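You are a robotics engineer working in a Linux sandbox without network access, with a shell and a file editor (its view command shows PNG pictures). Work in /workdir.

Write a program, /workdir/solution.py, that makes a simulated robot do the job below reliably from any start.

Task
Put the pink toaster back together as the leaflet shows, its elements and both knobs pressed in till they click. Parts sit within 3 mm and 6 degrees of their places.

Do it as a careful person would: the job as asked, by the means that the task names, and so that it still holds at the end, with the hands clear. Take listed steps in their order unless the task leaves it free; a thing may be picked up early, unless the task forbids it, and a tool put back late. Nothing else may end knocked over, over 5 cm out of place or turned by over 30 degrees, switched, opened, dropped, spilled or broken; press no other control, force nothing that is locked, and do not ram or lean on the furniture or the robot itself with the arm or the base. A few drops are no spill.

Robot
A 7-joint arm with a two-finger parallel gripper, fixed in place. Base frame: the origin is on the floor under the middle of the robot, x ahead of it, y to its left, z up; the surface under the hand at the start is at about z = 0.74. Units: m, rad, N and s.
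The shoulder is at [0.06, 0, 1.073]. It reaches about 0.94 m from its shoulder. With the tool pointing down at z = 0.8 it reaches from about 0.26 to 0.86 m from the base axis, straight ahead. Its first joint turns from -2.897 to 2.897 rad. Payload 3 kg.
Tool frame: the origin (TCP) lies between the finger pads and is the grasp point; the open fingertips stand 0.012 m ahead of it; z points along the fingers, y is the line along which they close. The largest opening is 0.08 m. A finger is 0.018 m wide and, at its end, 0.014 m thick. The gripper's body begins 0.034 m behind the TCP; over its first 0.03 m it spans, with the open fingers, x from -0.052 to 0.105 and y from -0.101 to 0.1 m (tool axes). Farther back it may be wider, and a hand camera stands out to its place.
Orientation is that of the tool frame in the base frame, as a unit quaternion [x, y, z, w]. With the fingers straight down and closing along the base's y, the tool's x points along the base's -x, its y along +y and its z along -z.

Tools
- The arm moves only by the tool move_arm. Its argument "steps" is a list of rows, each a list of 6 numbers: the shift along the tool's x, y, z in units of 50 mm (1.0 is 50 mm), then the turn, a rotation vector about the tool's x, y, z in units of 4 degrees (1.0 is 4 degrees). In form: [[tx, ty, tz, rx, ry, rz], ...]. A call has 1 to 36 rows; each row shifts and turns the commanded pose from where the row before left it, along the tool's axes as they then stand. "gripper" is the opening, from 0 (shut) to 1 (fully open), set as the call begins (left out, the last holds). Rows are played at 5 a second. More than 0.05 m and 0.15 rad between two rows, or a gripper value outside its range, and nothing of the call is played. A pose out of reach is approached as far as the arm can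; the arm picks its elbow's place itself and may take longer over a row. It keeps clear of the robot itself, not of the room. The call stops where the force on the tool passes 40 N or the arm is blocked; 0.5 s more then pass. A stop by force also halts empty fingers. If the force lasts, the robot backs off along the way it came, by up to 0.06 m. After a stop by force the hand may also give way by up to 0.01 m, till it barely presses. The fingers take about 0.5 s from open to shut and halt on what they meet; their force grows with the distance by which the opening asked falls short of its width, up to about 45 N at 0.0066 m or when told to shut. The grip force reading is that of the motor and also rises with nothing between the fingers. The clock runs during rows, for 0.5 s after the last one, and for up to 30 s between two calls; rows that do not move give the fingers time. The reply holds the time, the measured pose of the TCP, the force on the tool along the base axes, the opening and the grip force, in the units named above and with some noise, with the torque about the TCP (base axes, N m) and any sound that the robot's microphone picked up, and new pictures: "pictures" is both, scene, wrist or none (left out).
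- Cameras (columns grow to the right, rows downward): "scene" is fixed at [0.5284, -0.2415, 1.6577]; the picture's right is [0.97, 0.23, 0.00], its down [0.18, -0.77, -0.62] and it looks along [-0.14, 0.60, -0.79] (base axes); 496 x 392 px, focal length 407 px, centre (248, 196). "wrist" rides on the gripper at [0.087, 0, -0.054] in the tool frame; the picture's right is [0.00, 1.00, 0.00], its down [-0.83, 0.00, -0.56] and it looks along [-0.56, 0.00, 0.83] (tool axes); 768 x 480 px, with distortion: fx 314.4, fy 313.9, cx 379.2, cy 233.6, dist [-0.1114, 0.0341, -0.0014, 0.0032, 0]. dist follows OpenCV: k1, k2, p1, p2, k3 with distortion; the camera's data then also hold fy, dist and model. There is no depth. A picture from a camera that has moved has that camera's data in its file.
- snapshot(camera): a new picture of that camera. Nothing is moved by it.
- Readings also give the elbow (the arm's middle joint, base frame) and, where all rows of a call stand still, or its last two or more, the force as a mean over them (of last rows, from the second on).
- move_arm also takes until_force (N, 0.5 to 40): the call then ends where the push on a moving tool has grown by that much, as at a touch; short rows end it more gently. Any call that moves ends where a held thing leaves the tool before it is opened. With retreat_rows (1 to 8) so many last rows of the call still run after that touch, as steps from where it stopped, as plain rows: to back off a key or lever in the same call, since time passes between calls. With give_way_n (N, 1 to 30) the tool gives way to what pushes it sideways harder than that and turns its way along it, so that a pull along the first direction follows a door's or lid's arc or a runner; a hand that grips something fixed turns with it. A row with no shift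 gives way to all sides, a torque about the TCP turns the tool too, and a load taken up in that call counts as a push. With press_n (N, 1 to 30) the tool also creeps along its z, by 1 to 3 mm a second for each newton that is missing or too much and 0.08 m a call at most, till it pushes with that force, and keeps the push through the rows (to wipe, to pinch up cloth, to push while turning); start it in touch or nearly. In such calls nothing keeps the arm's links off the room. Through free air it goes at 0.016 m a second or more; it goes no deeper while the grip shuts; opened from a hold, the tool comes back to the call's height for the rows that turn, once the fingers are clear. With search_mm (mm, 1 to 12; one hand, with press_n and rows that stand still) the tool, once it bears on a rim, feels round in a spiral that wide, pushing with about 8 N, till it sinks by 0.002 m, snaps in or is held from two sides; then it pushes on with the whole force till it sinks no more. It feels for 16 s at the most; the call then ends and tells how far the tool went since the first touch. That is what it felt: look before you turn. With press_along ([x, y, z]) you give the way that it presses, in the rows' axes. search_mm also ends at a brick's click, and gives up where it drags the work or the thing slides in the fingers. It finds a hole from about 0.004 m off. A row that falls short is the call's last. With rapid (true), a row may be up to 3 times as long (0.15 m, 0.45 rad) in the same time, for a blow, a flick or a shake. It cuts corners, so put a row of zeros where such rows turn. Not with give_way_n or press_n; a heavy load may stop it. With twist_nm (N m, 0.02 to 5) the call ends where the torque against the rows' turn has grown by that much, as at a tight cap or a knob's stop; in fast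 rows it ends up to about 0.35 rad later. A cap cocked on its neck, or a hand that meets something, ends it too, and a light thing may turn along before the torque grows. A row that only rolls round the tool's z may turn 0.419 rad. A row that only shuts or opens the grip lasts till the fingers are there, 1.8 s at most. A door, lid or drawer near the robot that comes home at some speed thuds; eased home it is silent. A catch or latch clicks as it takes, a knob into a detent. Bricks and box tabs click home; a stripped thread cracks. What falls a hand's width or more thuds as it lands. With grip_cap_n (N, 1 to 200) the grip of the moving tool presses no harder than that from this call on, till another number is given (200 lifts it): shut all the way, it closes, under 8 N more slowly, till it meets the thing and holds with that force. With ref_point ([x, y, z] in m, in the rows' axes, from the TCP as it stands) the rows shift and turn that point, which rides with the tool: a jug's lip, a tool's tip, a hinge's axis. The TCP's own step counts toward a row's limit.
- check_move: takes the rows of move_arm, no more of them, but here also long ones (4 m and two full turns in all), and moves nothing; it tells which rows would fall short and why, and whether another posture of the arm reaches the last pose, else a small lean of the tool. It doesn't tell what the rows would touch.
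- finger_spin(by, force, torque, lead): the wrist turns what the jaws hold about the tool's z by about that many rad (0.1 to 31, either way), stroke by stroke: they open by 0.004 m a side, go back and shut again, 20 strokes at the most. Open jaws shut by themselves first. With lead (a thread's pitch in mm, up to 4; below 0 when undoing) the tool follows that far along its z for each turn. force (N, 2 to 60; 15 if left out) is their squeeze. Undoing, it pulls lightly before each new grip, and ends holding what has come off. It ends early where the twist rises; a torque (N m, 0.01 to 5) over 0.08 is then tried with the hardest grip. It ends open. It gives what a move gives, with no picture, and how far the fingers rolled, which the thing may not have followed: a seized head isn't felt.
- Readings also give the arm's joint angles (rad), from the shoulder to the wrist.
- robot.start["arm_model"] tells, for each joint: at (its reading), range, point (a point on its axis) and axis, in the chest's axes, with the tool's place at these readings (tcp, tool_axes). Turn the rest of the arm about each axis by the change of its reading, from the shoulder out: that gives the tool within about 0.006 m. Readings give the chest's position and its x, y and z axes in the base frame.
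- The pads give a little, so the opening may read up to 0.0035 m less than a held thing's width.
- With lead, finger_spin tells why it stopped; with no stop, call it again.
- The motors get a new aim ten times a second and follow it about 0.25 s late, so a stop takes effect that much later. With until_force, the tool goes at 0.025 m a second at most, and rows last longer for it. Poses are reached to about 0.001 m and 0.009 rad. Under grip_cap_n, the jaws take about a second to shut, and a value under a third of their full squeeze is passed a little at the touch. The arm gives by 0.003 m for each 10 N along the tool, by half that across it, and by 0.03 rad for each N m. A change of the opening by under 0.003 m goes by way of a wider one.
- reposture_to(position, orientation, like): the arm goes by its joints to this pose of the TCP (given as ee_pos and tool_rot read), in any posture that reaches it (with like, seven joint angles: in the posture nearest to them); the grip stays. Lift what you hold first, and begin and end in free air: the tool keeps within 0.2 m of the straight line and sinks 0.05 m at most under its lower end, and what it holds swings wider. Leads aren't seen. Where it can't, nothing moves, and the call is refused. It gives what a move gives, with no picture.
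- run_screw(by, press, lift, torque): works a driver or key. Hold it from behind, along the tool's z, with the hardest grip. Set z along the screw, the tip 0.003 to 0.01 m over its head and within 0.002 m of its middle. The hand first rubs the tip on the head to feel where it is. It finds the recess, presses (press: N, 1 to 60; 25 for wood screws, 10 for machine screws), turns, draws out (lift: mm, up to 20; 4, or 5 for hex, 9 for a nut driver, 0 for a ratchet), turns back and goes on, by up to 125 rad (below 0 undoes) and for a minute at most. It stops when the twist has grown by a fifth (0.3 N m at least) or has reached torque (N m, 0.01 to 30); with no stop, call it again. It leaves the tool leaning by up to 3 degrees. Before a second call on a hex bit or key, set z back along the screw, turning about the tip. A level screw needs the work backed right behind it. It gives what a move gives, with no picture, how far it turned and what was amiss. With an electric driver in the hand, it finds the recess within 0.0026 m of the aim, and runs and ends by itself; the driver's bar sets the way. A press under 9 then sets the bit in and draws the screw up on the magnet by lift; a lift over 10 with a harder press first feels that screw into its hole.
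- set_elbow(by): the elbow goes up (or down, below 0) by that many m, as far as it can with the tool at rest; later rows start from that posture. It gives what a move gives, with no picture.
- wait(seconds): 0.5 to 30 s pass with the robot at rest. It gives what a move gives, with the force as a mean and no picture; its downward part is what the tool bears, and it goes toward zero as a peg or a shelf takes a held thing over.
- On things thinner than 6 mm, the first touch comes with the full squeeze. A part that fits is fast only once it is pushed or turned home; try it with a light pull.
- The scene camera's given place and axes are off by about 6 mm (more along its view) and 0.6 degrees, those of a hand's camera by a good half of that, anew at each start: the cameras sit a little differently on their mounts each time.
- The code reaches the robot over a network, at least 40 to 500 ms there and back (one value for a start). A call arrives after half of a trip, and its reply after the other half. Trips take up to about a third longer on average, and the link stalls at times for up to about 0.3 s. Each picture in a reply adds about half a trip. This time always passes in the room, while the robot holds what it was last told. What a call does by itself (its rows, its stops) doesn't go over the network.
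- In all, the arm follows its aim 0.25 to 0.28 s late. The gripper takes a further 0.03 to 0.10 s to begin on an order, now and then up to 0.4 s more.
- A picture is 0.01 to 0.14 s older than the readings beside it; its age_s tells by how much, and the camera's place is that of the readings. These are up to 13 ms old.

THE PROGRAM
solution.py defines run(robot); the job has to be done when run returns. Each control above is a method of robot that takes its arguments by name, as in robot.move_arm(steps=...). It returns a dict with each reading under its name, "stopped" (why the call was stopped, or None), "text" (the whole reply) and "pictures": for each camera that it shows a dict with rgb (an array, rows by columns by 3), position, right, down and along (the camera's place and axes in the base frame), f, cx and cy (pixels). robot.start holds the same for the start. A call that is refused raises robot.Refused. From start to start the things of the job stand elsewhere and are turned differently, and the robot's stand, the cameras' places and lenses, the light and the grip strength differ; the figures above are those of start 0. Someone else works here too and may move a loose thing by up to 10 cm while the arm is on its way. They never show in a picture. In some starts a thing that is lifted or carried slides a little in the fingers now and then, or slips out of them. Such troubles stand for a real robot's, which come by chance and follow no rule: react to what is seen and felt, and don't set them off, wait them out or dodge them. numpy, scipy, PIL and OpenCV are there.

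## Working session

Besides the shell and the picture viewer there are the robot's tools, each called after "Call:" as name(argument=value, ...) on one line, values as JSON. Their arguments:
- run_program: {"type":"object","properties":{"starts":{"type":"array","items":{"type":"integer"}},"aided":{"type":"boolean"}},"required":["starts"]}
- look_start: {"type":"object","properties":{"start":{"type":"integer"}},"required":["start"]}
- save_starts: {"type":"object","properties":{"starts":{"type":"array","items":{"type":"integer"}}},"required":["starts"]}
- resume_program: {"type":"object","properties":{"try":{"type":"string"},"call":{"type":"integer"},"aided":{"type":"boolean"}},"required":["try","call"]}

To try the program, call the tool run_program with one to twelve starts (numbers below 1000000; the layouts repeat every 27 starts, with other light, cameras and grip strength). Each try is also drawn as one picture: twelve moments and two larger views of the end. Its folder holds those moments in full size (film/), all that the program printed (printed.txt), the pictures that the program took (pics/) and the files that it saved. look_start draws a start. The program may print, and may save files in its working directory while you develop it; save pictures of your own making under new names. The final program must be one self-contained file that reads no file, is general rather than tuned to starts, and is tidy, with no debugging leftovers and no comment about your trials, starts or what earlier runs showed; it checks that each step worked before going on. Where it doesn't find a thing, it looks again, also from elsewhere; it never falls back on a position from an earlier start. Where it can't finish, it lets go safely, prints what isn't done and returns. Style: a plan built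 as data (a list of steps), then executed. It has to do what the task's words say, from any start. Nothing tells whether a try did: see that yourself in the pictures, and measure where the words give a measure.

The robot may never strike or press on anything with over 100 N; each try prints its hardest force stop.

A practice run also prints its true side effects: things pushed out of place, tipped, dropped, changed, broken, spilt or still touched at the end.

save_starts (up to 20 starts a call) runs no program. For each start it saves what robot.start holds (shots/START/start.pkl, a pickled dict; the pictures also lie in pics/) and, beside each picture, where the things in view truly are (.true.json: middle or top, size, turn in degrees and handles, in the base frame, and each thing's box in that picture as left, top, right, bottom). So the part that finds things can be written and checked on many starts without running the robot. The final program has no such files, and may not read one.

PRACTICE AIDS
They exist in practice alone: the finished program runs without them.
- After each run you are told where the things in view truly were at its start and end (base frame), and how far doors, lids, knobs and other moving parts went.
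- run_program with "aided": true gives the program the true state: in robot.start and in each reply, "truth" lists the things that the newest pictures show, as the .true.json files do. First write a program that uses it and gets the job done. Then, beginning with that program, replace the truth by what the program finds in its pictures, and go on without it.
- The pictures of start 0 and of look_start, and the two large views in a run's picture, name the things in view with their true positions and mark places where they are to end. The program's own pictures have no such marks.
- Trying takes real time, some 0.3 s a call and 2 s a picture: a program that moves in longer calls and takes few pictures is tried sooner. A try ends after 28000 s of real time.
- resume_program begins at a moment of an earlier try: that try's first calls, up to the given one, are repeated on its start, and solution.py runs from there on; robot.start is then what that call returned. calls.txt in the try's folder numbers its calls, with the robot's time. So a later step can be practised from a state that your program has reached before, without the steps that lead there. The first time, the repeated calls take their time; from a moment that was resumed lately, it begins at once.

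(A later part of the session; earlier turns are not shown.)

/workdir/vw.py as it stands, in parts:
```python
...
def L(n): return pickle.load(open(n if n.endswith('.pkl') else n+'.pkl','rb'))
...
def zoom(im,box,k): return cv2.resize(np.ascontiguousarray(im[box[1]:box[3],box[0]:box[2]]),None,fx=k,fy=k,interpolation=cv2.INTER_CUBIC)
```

```bash
cd /workdir && cat p/h_scout.py p/j_fitter.py p/k_run.py | tail -n +331; for s in 533 535 528 514 527 513; do tail -1 runs/026_start$s/log.txt; done; ls runs/026_start535/ | grep -v '^v0' | head -20; ls runs/026_start535/film
```

```text
                self.feel_for_opening(step.way)
        return self.clicked()

    def feed(self, step, seat):
        """Leads the held part into its seat by feel, and tells whether it got there."""
        guide, goal, foot = self.guide, self.aim_for(seat), self.guide.hold[:3, 3]
        self.arm.heard = ''
        guide.settle(step.back(step.slow) @ goal, foot)
        short = self.advance(step, step.entry + 5, 5)
        if short > step.entry + 16:
            return False
        if not self.clicked():
            guide.settle(step.back(short) @ goal, foot)
        return self.press_in(step) if step.clicks else self.slide_in(step)

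    def insert(self, step, transfer):
        """Takes the part, brings it into its seat and lets go of it."""
        self.take(transfer)
        seat = step.back(-step.release) @ transfer.goal
        for _ in range(2):
            self.guide.travel(step.back(step.slow) @ self.aim_for(seat))
            self.check_hold()
            if self.feed(step, seat):
                self.let_go(step.back(40))
                transfer.part.pose = seat
                return
            self.guide.go(step.back(step.slow - step.short(transfer.part)) @ self.arm.pose, step=8)
        raise Setback(f'the {step.kind.shape.name} does not go in')

    def push_home(self, step):
        """Pushes the tray the rest of its way with the shut fingertips, and tells whether it got there."""
        home = hand_at(apply(step.seat, (0, -32.2, 15)), 90, 21)
        start = step.back(step.release + 12) @ home
        self.guide.go(shift(z=40) @ step.back(20) @ start, start, step=10, rest=3, opening=0)
        left = self.guide.creep((0, step.release + 16, 0), step=3, force=10) - 4
        self.guide.go(step.back(40) @ self.arm.pose, step=10)
        return left < 2.5

    def is_seated(self, step, part):
        """Whether the part was heard to click, or is seen to sit in its seat."""
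        if step.clicks:
            return self.clicked()
        if step.kind is TRAYS and not any(self.push_home(step) for _ in range(2)):
            return False
        if self.bench.shows(part, [self.arm.look()]):
            return True
        self.scout.follow_base(part)
        return self.bench.shows(part, self.scout.close_views(part.kind.shape, part.pose, [part]))

    def choose(self, step, goals):
        """The part for a step, freshly measured: one that the hand can get at, if there is any."""
        if not self.bench.loose(step.kind):
            self.scout.seek(step.kind, WHOLE_TABLE)
        parts = sorted(self.bench.loose(step.kind), key=lambda part: norm(part.middle))
        if not parts:
            raise Setback(f'no {step.kind.shape.name} is to be seen')
        free = (part for part in parts if len(parts) > 1 and self.planner.transfer(part, goals, seating=True))
        return self.scout.locate(next(free, parts[0]))

    def make_way(self, zone):
        """Tells whether the knob and the dial are outside a zone; if not, it moves one of them."""
        for part in self.bench.loose(KNOBS) + self.bench.loose(DIALS):
            if zone is LANE or zone.distance(part.middle[None])[0] < 0:
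                if zone.distance(apply(self.scout.locate(part).pose, part.kind.shape.skin(8))).min() < 0:
                    self.clear_away(part)
                    return False
        return True

    def work_toward(self, step):
        """Makes one move toward the end of a step, and tells whether the step is done."""
        if step.clear and not self.make_way(step.clear):
            return False
        goals = [(step.back(step.release) @ step.seat, 0)]
        part = self.choose(step, goals)
        if step.holds(part):
            part.fitted = True
        elif transfer := self.planner.transfer(part, goals, seating=True):
            self.insert(step, transfer)
            part.fitted = self.is_seated(step, part)
        elif not self.park(part):
            self.clear_away(*self.planner.blocker(part, goals))
        return part.fitted

    def find_again(self, part):
        """Looks for a part that has dropped, staying above where it may have come to rest."""
        self.bench.parts.remove(part)
        area, top = around(part.middle, 150), apply(part.pose, part.kind.shape.skin(30))[:, 2].max()
        self.guide.barred = [(Shape('unseen', [box(*area, 0, top - 30)]), UPRIGHT)]
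        try:
            self.scout.seek(part.kind, area)
        finally:
            self.guide.barred = []

    def recover(self):
        """Frees the hand after a setback, looks for a part that it has lost, and checks what stands nearby."""
        part, where = self.guide.held, self.arm.pose[:3, 3]
        if part and self.arm.opening > 1:
            self.put_back()
            self.scout.follow_base()
        else:
            self.guide.held = None
            self.arm.move(shift(z=50) @ self.arm.pose, step=10)
            if part:
                self.find_again(part)
        self.scout.recheck(where)

    def complete(self, step):
        """Works at a step till it is done or keeps going wrong in the same way."""
        troubles, troubled = [], False
        for _ in range(14):
            try:
                if troubled:
                    self.recover()
                troubled = False
                if self.work_toward(step):
                    return True
            except (Setback, self.arm.robot.Refused) as setback:
                print(f'{step.label}: {setback}')
                troubles, troubled = troubles + [str(setback)], True
                if troubles.count(troubles[-1]) > 3:
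                    break
        return False

    def withdraw(self):
        """Lets go of anything that is still held, as low as it can, and takes the hand up out of the way."""
        if self.guide.held:
            self.arm.move(shift(z=-self.guide.held.middle[2]) @ self.arm.aim, step=4, until_force=7)
            self.arm.grip(self.arm.opening + 9)
        self.arm.move(shift(z=max(0, 260 - self.arm.aim[2, 3])) @ self.arm.aim, step=15, rest=2)


# ---------------------------------------------------------------- the plan

PLAN = [
    Step('back spring', SPRINGS, shift(ROD_X, ROD_Y, PLATE_Z), slow=95, entry=78, release=26),
    Step('front spring', SPRINGS, shift(ROD_X, -ROD_Y, PLATE_Z), slow=95, entry=78, release=26),
    Step('carriage', CARRIAGES, shift(ROD_X, 0, 67), slow=66, entry=49, release=4),
    Step('back guard', GUARDS, shift(15.6, 21, BASE_Z), slow=65, entry=8, clear=BEHIND),
    Step('front guard', GUARDS, shift(15.6, -21, BASE_Z), slow=65, entry=8),
    Step('middle element', ELEMENTS, shift(11.7, 0, BASE_Z), slow=92, entry=8, clicks=True),
    Step('back element', ELEMENTS, shift(11.7, 42, BASE_Z), slow=92, entry=8, clicks=True),
    Step('front element', ELEMENTS, shift(11.7, -42, BASE_Z), slow=92, entry=8, clicks=True),
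    Step('shell', SHELLS, shift(23.5, 0, BASE_Z), slow=115, entry=8),
    Step('crumb tray', TRAYS, shift(23.4, -67.5, 9), slow=120, entry=110, release=36, way=(0, 1, 0), clear=LANE),
    Step('lever knob', KNOBS, shift(156, 0, 85), slow=80, entry=10, clicks=True),
    Step('dial', DIALS, shift(*SHAFT, BASE_Z), slow=130, entry=11, clicks=True),
]


def run(robot):
    """Carries out the plan. Whatever ends it, the hand lets go and withdraws."""
    fitter, to_do = Fitter(robot), list(PLAN)
    try:
        fitter.scout.survey(views=fitter.scout.find_base())
        while to_do and fitter.complete(to_do[0]):
            to_do.pop(0)
    except Exception as trouble:
        print(f'Stopped: {trouble}')
    fitter.withdraw()
    print('Not done: ' + ', '.join(step.label for step in to_do) if to_do else 'The toaster is together.')
END cpu 192 wall 1418 MB 433
END cpu 194 wall 1450 MB 410
END cpu 149 wall 1235 MB 432
END cpu 263 wall 1849 MB 451
END cpu 173 wall 1389 MB 363
END cpu 181 wall 1354 MB 446
calls.txt
film
film.png
log.txt
pics
printed.txt
prof.txt
solution.py
v100.pkl
v101.pkl
v102.pkl
v103.pkl
v104.pkl
v105.pkl
00_0s.png
01_27s.png
02_67s.png
03_117s.png
04_166s.png
05_215s.png
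06_310s.png
07_389s.png
08_541s.png
09_670s.png
10_875s.png
11_931s.png
```

```bash
cd /workdir && cat p/g_guide.py p/d_arm.py
```

```text
# ------------------------------------------------------ finding a safe way

TRAVEL_HEIGHT, CARRY_HEIGHT = 140, 45
EDGE_ZONE = -130  # in front of this, what drops may go over the table's edge


def higher(*poses):
    return max(poses, key=lambda pose: pose[2, 3])


class Guide:
    """Leads the hand, and the part that it holds, clear of everything on the bench."""

    def __init__(self, arm, bench):
        self.arm, self.bench = arm, bench
        self.held, self.hold, self.barred = None, None, []

    def obstacles(self, *but):
        return GROUND + FIXTURES + self.barred + self.bench.things(self.held, *but)

    def room(self, pose, body, things, most):
        """How near each thing comes to the body, which rides with the tool, or to the forearm."""
        forearm = gaps(self.arm.forearm(pose), things, most + FOREARM_RADIUS).min(1) - FOREARM_RADIUS
        return np.minimum(gaps(apply(pose, body), things, most).min(1), forearm)

    def body(self):
        """Points on the hand and on what it holds."""
        if not self.held:
            return hand_skin(80, 10)
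        return np.vstack([hand_skin(self.arm.opening, 10), apply(self.hold, self.held.kind.shape.skin(15))])

    def is_clear(self, poses, margin):
        body, things = self.body(), self.obstacles()
        return all(self.room(pose, body, things, margin + 1).min() > margin for pose in poses_between(poses, 30, 15))

    def path(self, goal):
        """Up, across and down to the goal."""
        start, body = self.arm.aim, self.body()
        for floor in range(0 if norm((goal - start)[:2, 3]) < 50 else TRAVEL_HEIGHT, 360, 20):
            first, last = (shift(z=max(0, floor - apply(pose, body)[:, 2].min())) @ pose for pose in (start, goal))
            across = [self.arm.drawn_in(pose) for pose in (first, *self.arm.sweep(first, last))]
            if self.is_clear(across, 15):
                break
        return [*across, goal]

    def skim(self, corners, relief):
        """A way along the corners that keeps the held part low, and how risky it is should the part fall."""
        poses = [pose for start, end in pairs(corners) for pose in self.arm.sweep(start, end)]
        poses, body = poses_between([corners[0], *poses], 35, 7.5), self.body()
        load, levels = apply(self.hold, self.held.kind.shape.skin(15)), []
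        for pose in poses:
            points = apply(pose, body)
            floors = np.maximum(relief.close_by[relief.at(points)] + 16, CARRY_HEIGHT)
            levels.append(pose[2, 3] + (floors - points[:, 2]).max())
        levels = [max(levels[max(0, i - 1):i + 2]) for i in range(len(levels))]
        way = [self.arm.drawn_in(shift(z=level - pose[2, 3]) @ pose) for level, pose in zip(levels, poses)]
        loads = [apply(pose, load) for pose in way]
        falls = [points[:, 2].min() - np.percentile(relief.heights[relief.at(points)], 25) for points in loads]
        near_edge = sum(max(0, EDGE_ZONE - points[:, 1].mean()) for points in loads)
        return way, (np.clip(falls, 60, 200) - 52).sum() + near_edge

    def low_path(self, goal):
        """A way to carry the held part low, straight or along the front of the board, if one is known to be free."""
        if any(self.bench.missing(kind) for kind in KINDS if not kind.finish):
            return None
        start, relief = self.arm.aim, Relief(self.obstacles())
        routes = [[start, goal]]
        for y, turned in itertools.product({-125, -150, min(-150, goal[1, 3])}, range(4)):
            poses = [start] * (3 - turned) + [goal] * turned
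            bends = [shift(x - pose[0, 3], y - pose[1, 3]) @ pose
                     for x, pose in zip((start[0, 3], start[0, 3], goal[0, 3]), poses)]
            routes.append([start, *bends, goal])
        for way, _ in sorted((self.skim(route, relief) for route in routes), key=lambda option: option[1]):
            way = [higher(way[0], start), *way[1:-1], higher(way[-1], goal)]
            if max(map(self.arm.strain, way)) < np.inf and self.is_clear(way[1:-1] or way, 10):
                return [*way, goal]
        return None

    def reaches(self, goal):
        return self.arm.reaches(*self.path(goal))

    def go(self, *poses, **options):
        """Moves, and tells whether a touch that was asked for ended the move."""
        stopped = self.arm.move(*poses, **options)
        if self.held:
            self.held.pose = self.arm.pose @ self.hold
            if self.arm.opening < 1 or 'left the tool' in (stopped or ''):
                raise Setback(f'the {self.held.kind.shape.name} slipped out of the fingers')
        if stopped is FELL_SHORT:
            raise OutOfReach(f'the arm stopped: {stopped}')
        if stopped and not {'until_force', 'press_n'} & set(options):
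            raise Setback(f'the arm stopped: {stopped}')
        return bool(stopped)

    def travel(self, goal, **options):
        """Goes to the goal by a clear way; where the arm falls short, once more by the high one."""
        try:
            self.go(*(self.held and self.low_path(goal) or self.path(goal)), rest=2, **options)
        except OutOfReach:
            self.arm.lift_elbow()
            self.go(*self.path(goal), rest=2, **options)
        self.arm.lift_elbow()

    def unwind(self):
        """Takes the empty hand up to free air and gives the arm its plain posture again, if it has lost it."""
        if self.arm.is_wound():
            bearing = self.arm.bearing(UPRIGHT)
            self.go(*self.path(hand_at((*(self.arm.shoulder[:2] - 450 * unit(self.arm.shoulder[:2])), 300), bearing)))
            self.arm.unwind()

    def settle(self, goal, point=(0, 0, 0)):
        """Brings a point of the tool as exactly over its goal as the arm can."""
        self.go(goal, step=10, rest=1)
        for _ in range(4):
            error = (apply(goal, point) - apply(self.arm.pose, point))[:2]
            if norm(error) < .6:
                break
            self.go(shift(*.7 * error) @ self.arm.aim, rest=1)

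    def creep(self, way, step=4, force=7):
        """Shifts the hand till it is there or touches something, and tells how far it fell short."""
        goal, left, heard = shift(*way) @ self.arm.aim, np.inf, self.arm.heard
        for _ in range(4):
            touched = self.go(goal, step=step, until_force=force)
            before, left = left, (goal - self.arm.pose)[:3, 3] @ unit(np.array(way, float))
            pushing = -self.arm.force @ unit(np.array(way, float)) > force
            if not touched or pushing or before - left < 1.5 or self.arm.heard != heard:
                break
        return left

    def view(self, points, distance, earlier=(), but=(), floor=0):
        """A picture of the points from a side that is free and unlike those of the earlier views, if there is one."""
        self.unwind()
        target, heading, options = points.mean(0), self.arm.heading(self.arm.aim), []
        for side, elevation, far in itertools.product(range(0, 360, 30), (105, 80, 65, 50, 35), (1, 1.35, 1.8)):
            pose = self.arm.facing(target, min(far * distance, 400), side, elevation)
            cost = self.arm.strain(pose) + abs(wrap(side - heading)) / 120 + abs(75 - elevation) / 20 + 4 * (far - 1)
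            if cost < np.inf and pose[2, 3] > floor:
                eye = (pose @ self.arm.lens)[:3, 3]
                alike = sum(max(0, 1 - angle(eye - target, view.pose[:3, 3] - target) / 35) for view in earlier)
                options.append((cost + 10 * hidden(points, eye, self.bench.things(*but)).mean() + 6 * alike, pose))
        clear = (pose for _, pose in sorted(options, key=lambda option: option[0])
                 if self.room(pose, hand_skin(80, 10), self.obstacles(), 21).min() > 20)
        for pose in itertools.islice(clear, 8):
            if self.reaches(pose):
                self.travel(pose, opening=80)
                return [self.arm.look()]
        return []


# ------------------------------------------------------------------ moving

SHOULDER = (60, 0, 1073)
WRIST_MIDDLE = 45
UPPER_ARM, LOWER_ARM, FOREARM_RADIUS = 326.6, 392.8, 58
FELL_SHORT = 'it does not reach that far'


class Setback(Exception):
    """A step did not work out; the message tells how."""


class OutOfReach(Setback):
    """The arm did not get as far as it was told to."""


def poses_between(poses, step, turn_step):
    """Evenly spaced poses that lead through the given ones in straight lines."""
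    between = [poses[0]]
    for start, end in pairs(poses):
        way = untwist(inv(start) @ end)
        count = int(max(1, np.ceil(norm(way[:3]) / step), np.ceil(np.degrees(norm(way[3:])) / turn_step)))
        between += [start @ twist(way * (i + 1) / count) for i in range(count)]
    return between


def rows_between(poses, step, turn_step):
    poses = poses_between(poses, step, turn_step)
    units = np.r_[[50] * 3, np.radians([4] * 3)]
    return [(untwist(inv(start) @ end) / units).tolist() for start, end in pairs(poses)]


class Arm:
    """The robot's controls, in the working frame. The aim is the commanded pose."""

    def __init__(self, robot):
        self.robot, self.reply = robot, robot.start
        self.frame, self.mount, self.shoulder = np.eye(4), np.eye(4), np.array(SHOULDER, float)
        self.aim = self.pose
        self.lens = inv(self.pose) @ camera_pose(robot.start['pictures']['wrist'])
        self.heard = ''

    @property
    def pose(self):
        pose = shift(*np.multiply(self.reply['ee_pos'], 1e3))
        pose[:3, :3] = Rotation.from_quat(self.reply['tool_rot']).as_matrix()
        return inv(self.frame) @ pose

    @property
    def opening(self):
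        return self.reply['gripper_width'] * 1e3

    @property
    def force(self):
        return np.array(self.reply.get('mean force', self.reply['contact_force'])) @ self.frame[:3, :3]

    def work_in(self, frame):
        self.aim = inv(frame) @ self.frame @ self.aim
        self.frame, self.shoulder = frame, apply(inv(frame), SHOULDER)

    def move(self, *poses, step=40, turn_step=7.5, rest=0, opening=None, **options):
        """Goes through the poses and tells why it stopped short, if it did."""
        rows = rows_between([self.aim, *poses], step, turn_step) + [[0] * 6] * rest
        if opening is not None:
            options['gripper'] = float(np.clip(opening / 80, 0, 1))
        for first in range(0, len(rows), 36):
            self.reply = self.robot.move_arm(steps=rows[first:first + 36], **options)
            self.heard += self.reply.get('heard', '')
            if self.reply['stopped'] or 'press_n' in options:
                self.aim = self.pose
                return self.reply['stopped']
        self.aim = poses[-1] if poses else self.aim
        error = untwist(inv(self.aim) @ self.pose)
        if norm(error[:3]) > 12 or norm(error[3:]) > .08:
            self.aim = self.pose
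            return FELL_SHORT
        if norm(self.force) < 2:
            self.aim = self.aim @ twist(.3 * error)
        return None

    def grip(self, opening, **options):
        self.move(rest=3, opening=opening, **options)

    def reaches(self, *poses):
        rows = rows_between([self.aim, *poses], 1000, 90)
        return not self.robot.check_move(steps=rows).get('would fall short')

    def look(self):
        picture = self.robot.snapshot(camera='wrist')['pictures']['wrist']
        view = View(picture, inv(self.frame) @ camera_pose(picture) @ self.mount)
        return view.without([(fingers(round(self.opening)), self.pose)], 7)

    def wrist(self, pose):
        return apply(pose, (*88 * unit(apply(inv(pose), self.shoulder)[:2]), -207))

    def forearm(self, pose):
        """Points along the middle of the forearm, from the wrist on, as low as it may come."""
        wrist = self.wrist(pose)
        return wrist + np.arange(0, 310, 50)[:, None] * unit(self.shoulder - wrist)

    def bend(self, pose):
        """How far the tool is bent down from the line of the forearm, with the elbow up."""
        reach = self.wrist(pose) - self.shoulder
        stretch = norm(reach)
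        inner = np.arccos(np.clip((LOWER_ARM ** 2 + stretch ** 2 - UPPER_ARM ** 2) / (2 * LOWER_ARM * stretch), -1, 1))
        tool = np.arctan2(-pose[2, 2], pose[:2, 2] @ unit(reach[:2]))
        return np.degrees(tool - inner + np.arcsin(reach[2] / stretch)) - 12

    def lift_elbow(self):
        """Brings the elbow back up if it has sunk to one side."""
        elbow = apply(inv(self.frame), np.multiply(self.reply['elbow'], 1e3))
        across = unit(np.cross(self.wrist(self.pose) - self.shoulder, (0, 0, 1)))
        if abs((elbow - self.shoulder) @ across) > 60 and self.bend(self.pose) > 15:
            self.reply = self.robot.set_elbow(by=.3)

    def is_wound(self):
        """Whether the upper arm or the forearm has rolled over."""
        return np.abs(self.reply['joint angles'])[[2, 4]].max() > 1.7

    def unwind(self):
        """Brings the tool, which points down with the camera outward, back to where it is with the elbow up."""
        x, y, _ = self.reply['ee_pos']
        self.reply = self.robot.reposture_to(position=self.reply['ee_pos'], orientation=self.reply['tool_rot'],
                                             like=[float(np.arctan2(y, x)), 0, 0, 2, 0, 1.1, 0])
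        self.aim = self.pose

    def drawn_in(self, pose):
        """The pose, moved toward the shoulder as far as it takes to bring it within easy reach."""
        reach = self.wrist(pose) - self.shoulder
        excess = norm(reach[:2]) - np.sqrt(max(0, 700 ** 2 - reach[2] ** 2))
        return shift(*-max(0, excess) * unit(reach[:2])) @ pose

    def bearing(self, pose):
        """The direction from the shoulder to the tool."""
        return np.degrees(np.arctan2(*(pose[:3, 3] - self.shoulder)[1::-1]))

    def heading(self, pose):
        """Where the camera faces, counted so that the wrist's stop lies at both ends of the scale."""
        middle = self.bearing(pose) + WRIST_MIDDLE
        return middle + wrap(np.degrees(np.arctan2(-pose[0, 1], pose[1, 1])) - middle)

    def strain(self, pose, least_bend=-20):
        """How near a pose takes the arm to the end of its reach or the wrist to one of its stops."""
        stretch, bend = norm(self.wrist(pose) - self.shoulder), self.bend(pose)
        swing = abs(self.heading(pose) - self.bearing(pose) - WRIST_MIDDLE)
        if not 212 < stretch < 714 or swing > 175 or bend < least_bend:
            return np.inf
        reach = max(0, stretch - 640, 4 * (240 - stretch)) / 25
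        return reach + max(0, 20 - bend) / 6 + max(0, swing - 125) / 15 + swing / 300

    def sweep(self, start, end):
        """Poses from start to end that turn the wrist the way it can go."""
        def posture(pose):
            bearing, heading = self.bearing(pose), self.heading(pose)
            tilt = untwist(turn('z', -bearing) @ pose @ inv(hand_at((0, 0, 0), heading - bearing)))[3:]
            return np.r_[bearing, heading - bearing, pose[:3, 3], tilt]

        first, last = posture(start), posture(end)
        return [shift(*p[2:5]) @ turn('z', p[0]) @ twist((0, 0, 0, *p[5:])) @ hand_at((0, 0, 0), p[1])
                for p in np.linspace(first, last, 2 + int(abs(last - first)[:2].max() // 45))[1:]]

    def facing(self, target, distance, heading, elevation):
        """The tool pose from which the camera looks down at the target."""
        pose = hand_at((0, 0, 0), heading, 56 - elevation)
        camera = pose @ self.lens
        return shift(*(target - camera[:3, 3] - distance * camera[:3, 2])) @ pose
```

```bash
cd /workdir && for s in 533 535 528 514 527 513; do echo == $s; grep -E '^(== STEP|!!|DROP)' runs/026_start$s/log.txt | grep -v STEP | cut -c1-200;  tail -22 runs/026_start$s/log.txt | grep -E 'press_in|creep|withdraw|let_go' | tail -3 | cut -c1-150; done
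```

```text
== 533
!! lever knob: the knob is not where it was
!! The toaster is together.
583 t893 grip<let_go [-115.7 -21.4 50.1] h-0 l27 F[1 0 -1] w41.8
584 t895 let_go<insert [-115.8 -21.6 89.6] h-0 l27 e[-0.7 0.2 0.3] F[0 1 0] w41.8
585 t899 withdraw<run [-115. -22.3 259.8] h-0 l27 e[0.3 -0.5 -0.2] F[0 0 0] w41.8
== 535
!! carriage: the carriage slipped out of the fingers
DROP carriage carriage [119 -132 60] y0 t0 true+[117.6 -9.6 -38.4] y-6 t0 from [354. -152. 8.]
!! front guard: the guard slipped out of the fingers
DROP front guard guard [39 -167 62] y-0 t0 true+[-6.7 -1.9 -23.7] y-1 t0 from [-31. -193. 63.]
!! The toaster is together.
577 t926 grip<let_go [-116.5 -25.2 50.4] h30 l36 F[1 0 0] w41.9
578 t928 let_go<insert [-116.6 -26.8 90.7] h30 l36 e[-0.4 -1.2 0.3] F[0 0 0] w41.9
579 t931 withdraw<run [-116.5 -25.5 260.7] h30 l36 e[-0.2 0.5 0.7] F[0 0 0] w41.9
== 528
!! The toaster is together.
478 t811 grip<let_go [-115.8 -24.6 50.2] h30 l36 F[0 0 0] w42.0
479 t813 let_go<insert [-115.4 -25.2 91.1] h30 l36 e[-0.2 -0.7 1. ] F[0 0 -1] w42.0
480 t817 withdraw<run [-115.6 -24. 260.3] h30 l36 e[-0.4 0.7 0.3] F[0 0 0] w42.0
== 514
!! front spring: the spring is not where it was
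!! front spring: the spring slipped out of the fingers
DROP front spring spring [-257 42 85] y152 t64 true+[-19.8 -0.1 -77.6] y-28 t90 from [-260. 50. 8.]
!! carriage: the carriage slipped out of the fingers
DROP carriage carriage [315 -152 41] y0 t1 true+[0.2 -3.3 -19.2] y-0 t0 from [353. -153. 8.]
!! The toaster is together.
746 t1261 grip<let_go [-115.4 -22.7 48.8] h0 l27 F[1 0 0] w41.5
747 t1263 let_go<insert [-115.6 -22. 89.9] h0 l27 e[-1.2 0.4 1.1] F[0 -1 0] w41.5
748 t1266 withdraw<run [-115.6 -23.4 259.8] h0 l27 e[-0.8 -1.1 -0.2] F[0 0 0] w41.5
== 527
!! The toaster is together.
519 t965 grip<let_go [-116.6 -25.3 51.9] h30 l36 F[0 -1 0] w41.6
520 t967 let_go<insert [-116.3 -25.4 92.3] h30 l36 e[-0.2 0.3 1. ] F[0 0 0] w41.6
521 t970 withdraw<run [-116.2 -25.8 260.2] h30 l36 e[-0. -0.2 0.2] F[0 0 1] w41.6
== 513
!! The toaster is together.
529 t871 grip<let_go [-115.9 -21.3 48.5] h0 l27 F[0 0 0] w42.1
530 t873 let_go<insert [-115. -21.8 87.6] h0 l27 e[0.3 -0.4 -0.3] F[0 1 0] w42.1
531 t877 withdraw<run [-114.9 -22.2 260.5] h0 l27 e[0.4 -0.7 0.5] F[0 0 0] w42.1
```

```bash
cd /workdir; grep -n -A32 '^def refine(' p/c_eyes.py; grep -n -A14 '^def hidden' p/*.py; cat ed.py
```

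```text
271:def refine(shape, views, guess, freedom, windows=(4, 3, 2, 1.5, 1, 1), others=(), axes=None):
272-    """The shape's pose near the guess, and the share of its edges that the pictures show there.
273-
274-    The freedom holds three shifts and three turns along the axes, which are level unless given.
275-    """
276-    axes = shift(*apply(guess, shape.middle)) if axes is None else axes
277-    moved, inner, freedom = axes, inv(axes) @ guess, np.r_[freedom[:3], np.radians(freedom[3:])]
278-    for window in windows:
279-        matches = [match(view, shape, moved @ inner, window, others) for view in views]
280-        strength = np.concatenate([m[2] for m in matches])
281-        for _ in range(3):
282-            terms = [misfit(inv(view.pose) @ moved, apply(inner, m[0]), m[1]) for view, m in zip(views, matches)]
283-            distance, change = (np.concatenate([t[i] for t in terms]) for i in (0, 1))
284-            moved = moved @ twist(solve(distance, change, strength, window, untwist(inv(axes) @ moved), freedom))
285-    return moved @ inner, agreement(distance, strength)
286-
287-
288-def refine_hold(shape, view, hand, hold):
289-    """Where a shape is in the hand, which it may have slid or turned in, and its score."""
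290-    def fit(start, *windows):
291-        return refine(shape, [view], start @ hold, (1, .4, 1, .4, 1, .4), windows, axes=start)
292-
293-    starts = [shift(z=-drop) @ hand @ turn('y', tilt) for drop in range(-3, 12, 2) for tilt in range(-8, 9)]
294-    starts.sort(key=lambda start: -fit(start, 2.5)[1])
295-    pose, score = best(fit(start, 2, 1.5, 1, 1) for start in starts[:4])
296-    return inv(hand) @ pose, score
297-
298-
299-def calibrate(views, poses):
300-    """The base's pose and the hand camera's mounting error, from the base as each view has it."""
301-    given, base, mount = [view.pose for view in views], poses[0], np.eye(4)
302-    freedom = np.r_[[50] * 3, [.1] * 3, [8] * 3, [.02] * 3]
303-    for window in (8, 1.5, 1, 1):
p/b_shapes.py:226:def hidden(points, eye, things):
p/b_shapes.py-227-    """Which of the points the things hide from the eye."""
p/b_shapes.py-228-    covered = np.zeros(len(points), bool)
p/b_shapes.py-229-    for shape, pose in things:
p/b_shapes.py-230-        covered |= shape.hides(apply(inv(pose), points), apply(inv(pose), eye))
p/b_shapes.py-231-    return covered
p/b_shapes.py-232-
p/b_shapes.py-233-
p/b_shapes.py-234-class Relief:
p/b_shapes.py-235-    """Maps of the table: how high the uppermost thing is, how high any is close by, and how far off the nearest is.
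p/b_shapes.py-236-
p/b_shapes.py-237-    What hangs above the ceiling is left out.
p/b_shapes.py-238-    """
p/b_shapes.py-239-    CORNER, CELL, SIZE = np.array([-720, -420]), 3, np.array([480, 260])
p/b_shapes.py-240-
def sub(f,*pairs):
    s=open(f).read()
    for a,b in pairs:
        assert a in s,(f,a)
        s=s.replace(a,b)
    open(f,'w').write(s)
def cut(f,a,b,new):
    s=open(f).read();i=s.index(a);j=s.index(b,i) if b else len(s);open(f,'w').write(s[:i]+new+s[j:])
```

```bash
cd /workdir && cat p/i_planner.py
```

```text
# ------------------------------------------------------- choosing the grasp

HOVER = 45
KEPT_CLEAR = [(LANE, UPRIGHT), (BEHIND, UPRIGHT)]


@dataclass(eq=False)
class Transfer:
    """How a part is held, the tool's pose for taking it and the part's pose at the end."""
    part: Part
    grasp: Grasp
    pick: np.ndarray
    goal: np.ndarray


def workable(pose, kind):
    """Whether the fingers come from above and close about level; a round part always has a level way."""
    return abs(pose[2, 1]) < (.22 if kind.symmetry == ROUND else .5) and pose[2, 2] < -.45


@lru_cache(maxsize=None)
def onward_grasps(kind, level):
    """The grasps that bring a part from one of its rests nearer upright, or from upright to its seat."""
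    def sets_down(grasp, rest):
        hand = rest @ grasp.pose
        return workable(hand, kind) and apply(hand, hand_skin(grasp.width + 9))[:, 2].min() > 1.5

    if level == 0:
        return [grasp for grasp in kind.grasps if grasp.seats]
    if kind.props:
        return [grasp for grasp in kind.grasps if grasp.flat and grasp.cost < 1]
    return [grasp for grasp in kind.grasps if any(sets_down(grasp, rest) for rest in kind.rests[:level])]


def pokes(shape, place, hand, opening):
    """Whether a thing that is thin enough to pass between the points of the hand's skin reaches into the hand."""
    body = [(PALM, hand), (fingers(round(opening)), hand)]
    return shape.size.max() < 300 and gaps(apply(place, shape.skin(4)), body, 2).min() < 1


def intruder(parts, room):
    """Which of the parts reaches deepest into the room."""
    return min(parts, key=lambda part: gaps(apply(part.pose, part.kind.shape.skin(8)), room).min())


class Planner:
    """Chooses how to hold a part so that the hand has room where it takes it and where it leaves it."""

    def __init__(self, guide):
        self.guide, self.arm, self.bench = guide, guide.arm, guide.bench

    def cost(self, pose, opening, things, flat=False):
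        """How awkward and how cramped a pose is for the hand; for a flat grasp the wrist may bend farther."""
        strain = self.arm.strain(pose, -33) if flat else self.arm.strain(pose)
        if strain == np.inf:
            return strain
        room = self.guide.room(pose, hand_skin(opening), things, 12)
        if room.min() < 1.5 or any(pokes(*thing, pose, opening) for thing, gap in zip(things, room) if gap < 7.5):
            return np.inf
        room = np.minimum(room, self.guide.room(shift(z=25) @ pose, hand_skin(opening), things, 12))
        return strain + ((12 - room) ** 2).sum() / 30 if room.min() > 1.5 else np.inf

    def options(self, kind, poses, grasp, opening, things):
        """The tool's poses for a grasp of the part at any of the poses, the best first."""
        hands = [(extra, pose @ alike @ grasp.pose) for alike in kind.likenesses() for pose, extra in poses]
        rated = [(extra + self.cost(hand, opening, things, grasp.flat), hand)
                 for extra, hand in hands if workable(hand, kind)]
        return sorted((option for option in rated if option[0] < np.inf), key=lambda option: option[0])

    def picks(self, part, grasp, things):
        pose = part.straight if grasp.seats else part.pose
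        return self.options(part.kind, [(pose, grasp.cost)], grasp, grasp.opening, things)

    def in_reach(self, options):
        return next((option for option in options[:8] if self.guide.reaches(shift(z=-6) @ option[1])), (np.inf, None))

    def transfer(self, part, goals, seating, ignore=()):
        """The best way to bring a part to one of the goals, each of which comes with a cost."""
        kind, things, found, lowest = part.kind, self.guide.obstacles(part, *ignore), None, np.inf
        choices = [(grasp, self.picks(part, grasp, things)) for grasp in kind.grasps if grasp.seats or not seating]
        for grasp, picks in sorted((choice for choice in choices if choice[1]), key=lambda choice: choice[1][0][0]):
            if picks[0][0] + min(extra for _, extra in goals) + 1 < lowest:
                places = self.options(kind, goals, grasp, min(grasp.opening, grasp.width + 9), things)
                if places and picks[0][0] + places[0][0] < lowest:
                    (first, pick), (second, place) = self.in_reach(picks), self.in_reach(places)
                    if first + second < lowest:
                        found, lowest = Transfer(part, grasp, pick, place @ inv(grasp.pose)), first + second
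        return found

    def onward_cost(self, part, pose, level, ignore):
        """How hard it would be to take the part on from a parking place."""
        kind, things = part.kind, self.guide.obstacles(part, *ignore)
        hands = [(pose @ spin @ grasp.pose, grasp)
                 for spin in spins(min(kind.symmetry, 12)) for grasp in onward_grasps(kind, level)]
        hands = [(grasp.cost + self.arm.strain(hand), hand, grasp) for hand, grasp in hands if workable(hand, kind)]
        return min((grasp.cost + self.cost(hand, grasp.opening, things)
                    for _, hand, grasp in sorted(hands, key=lambda option: option[0])[:3]), default=np.inf)

    def free_poses(self, part, level, avoid, ignore):
        """Roomy places on the board for a part in one of its rests, from which it can be taken on."""
        kind, rest = part.kind, part.kind.rests[level]
        if kind.props and level == 0:
            props = [Part(kind, pose) for pose in kind.props if not self.bench.crowds(kind, pose, part, *ignore)]
            return [(prop.pose, self.onward_cost(part, prop.straight, 0, ignore) / 4)
                    for prop in props if norm(prop.middle - part.middle) > 25]
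        turns = spins(1 if kind.symmetry == ROUND and level == 0 else 12)
        centred = shift(*-apply(rest, kind.shape.middle)[:2]) @ rest
        things = [*FIXTURES, *self.bench.things(part, *ignore), *avoid, *KEPT_CLEAR * (kind in (KNOBS, DIALS))]
        body, free = apply(centred, kind.shape.hull().skin(8)), []
        relief, footprint = Relief(things, body[:, 2].max() + 3), np.unique(body.round() * (1, 1, 0), axis=0)
        for x, y, spin in itertools.product(range(-400, 421, 20), range(-175, 61, 10), turns):
            points, pose = apply(shift(x, y) @ spin, footprint), shift(x, y) @ spin @ centred
            room = min(70, relief.room[relief.at(points)].min())
            way = norm(apply(pose, kind.shape.middle) - part.middle)
            if room > 10 and way > 25:
                overhang = max(0, (np.abs(points - BOARD.middle) - BOARD.size / 2)[:, :2].max())
                free.append((pose, (70 - room) / 8 + way / 150 + overhang / 8))
        free.sort(key=lambda goal: goal[1])
        goals = ((pose, cost + self.onward_cost(part, pose, level, ignore)) for pose, cost in free[:250])
        return list(itertools.islice((goal for goal in goals if goal[1] < np.inf), 5 * len(turns)))

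    def parking(self, part, avoid=(), ignore=()):
        """The way to put a part on a free place, as near upright as one grasp can bring it."""
        for level in range(len(part.kind.rests)):
            goals = self.free_poses(part, level, avoid, ignore)
            if goals and (transfer := self.transfer(part, goals, False, ignore)):
                return transfer
            if part.kind.props and self.onward_cost(part, part.pose, 1, ignore) < np.inf:
                break
        return None

    def blocker(self, part, goals):
        """A loose neighbour that keeps the hand from the part, with the room that the arm needs there."""
        neighbours = [other for other in self.bench.loose() if other is not part and other.kind is not ELEMENTS]
        neighbours.sort(key=lambda other: (other.kind is SHELLS, norm(other.middle - part.middle)))
        places = [part.middle, *(prop[:3, 3] for prop in part.kind.props)]
        neighbours = [other for other in neighbours if norm(other.middle - places, axis=1).min() < 300]
        for ignore in [*([other] for other in neighbours), neighbours]:
            if transfer := self.transfer(part, goals, True, ignore) or self.parking(part, ignore=ignore):
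                hands = [transfer.pick, transfer.goal @ transfer.grasp.pose][:1 + transfer.grasp.flat]
                room = [(shape, hand) for hand in hands for shape in (PALM, fingers(round(transfer.grasp.opening)))]
                room += [(FOREARM, shift(*point)) for hand in hands for point in self.arm.forearm(hand)]
                return intruder(ignore, room), room
        raise Setback(f'there is no way to take the {part.kind.shape.name}')
```

```bash
cd /workdir && cat vw.py | head -30; grep -n -E 'STEP (lever|dial)|PIC' runs/026_start528/log.txt | tail -14 | cut -c1-120; ls v | head -40
```

```text
import pickle,numpy as np,sys,cv2
from PIL import Image
def L(n): return pickle.load(open(n if n.endswith('.pkl') else n+'.pkl','rb'))
def grid(ims,cols,out='v/a.png',flip=True):
    ims=[i[::-1,::-1] if flip else i for i in ims]
    h=max(i.shape[0] for i in ims);w=max(i.shape[1] for i in ims)
    rows=-(-len(ims)//cols);M=np.zeros((rows*h,cols*w,3),np.uint8)
    for k,i in enumerate(ims):
        if i.ndim==2: i=np.dstack([i]*3)
        M[k//cols*h:k//cols*h+i.shape[0],k%cols*w:k%cols*w+i.shape[1]]=i
    Image.fromarray(M).save(out)
def zoom(im,box,k): return cv2.resize(np.ascontiguousarray(im[box[1]:box[3],box[0]:box[2]]),None,fx=k,fy=k,interpolation=cv2.INTER_CUBIC)
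385:392 PIC 77 inspect
390:396 PIC 78 verify
398:403 PIC 79 _ch HELD tray [23 -144 19] y0 t0 true+[-0.9 -0.2 -1.3] y-0 t1
414:419 PIC 80 is_seated
416:== STEP lever knob cpu 144 wall 1100
419:423 PIC 81 inspect
422:427 PIC 82 inspect
428:432 PIC 83 verify
437:440 PIC 84 _ch HELD knob [155 -1 176] y180 t0 true+[0.2 0.3 0.3] y158 t1
445:== STEP dial cpu 146 wall 1164
447:450 PIC 85 inspect
449:453 PIC 86 inspect
455:460 PIC 87 verify
465:469 PIC 88 _ch HELD dial [-110 -21 169] y30 t0 true+[-0.2 -0.2 -0.7] y21 t1
a.png
b.png
c.png
m0.png
m1.png
m2.png
```

```bash
cd /workdir && cat > t44.py <<'E'
from vw import *
import glob
def im(s,k): return cv2.imdecode(L('runs/026_start%d/v%03d'%(s,k))['png'],1)
a=[im(528,k) for k in (81,82,85,86)]
a=[zoom(i,(284,160,484,320),2)[::-1,::-1] for i in a]
b=im(528,3)[::-1,::-1]
M=np.vstack([np.hstack(a),np.hstack([cv2.resize(b,(800,500)),cv2.resize(im(528,1)[::-1,::-1],(800,500))])])
Image.fromarray(M).save('v/a.png')
E
python3 t44.py
```

```text
(no output)
```

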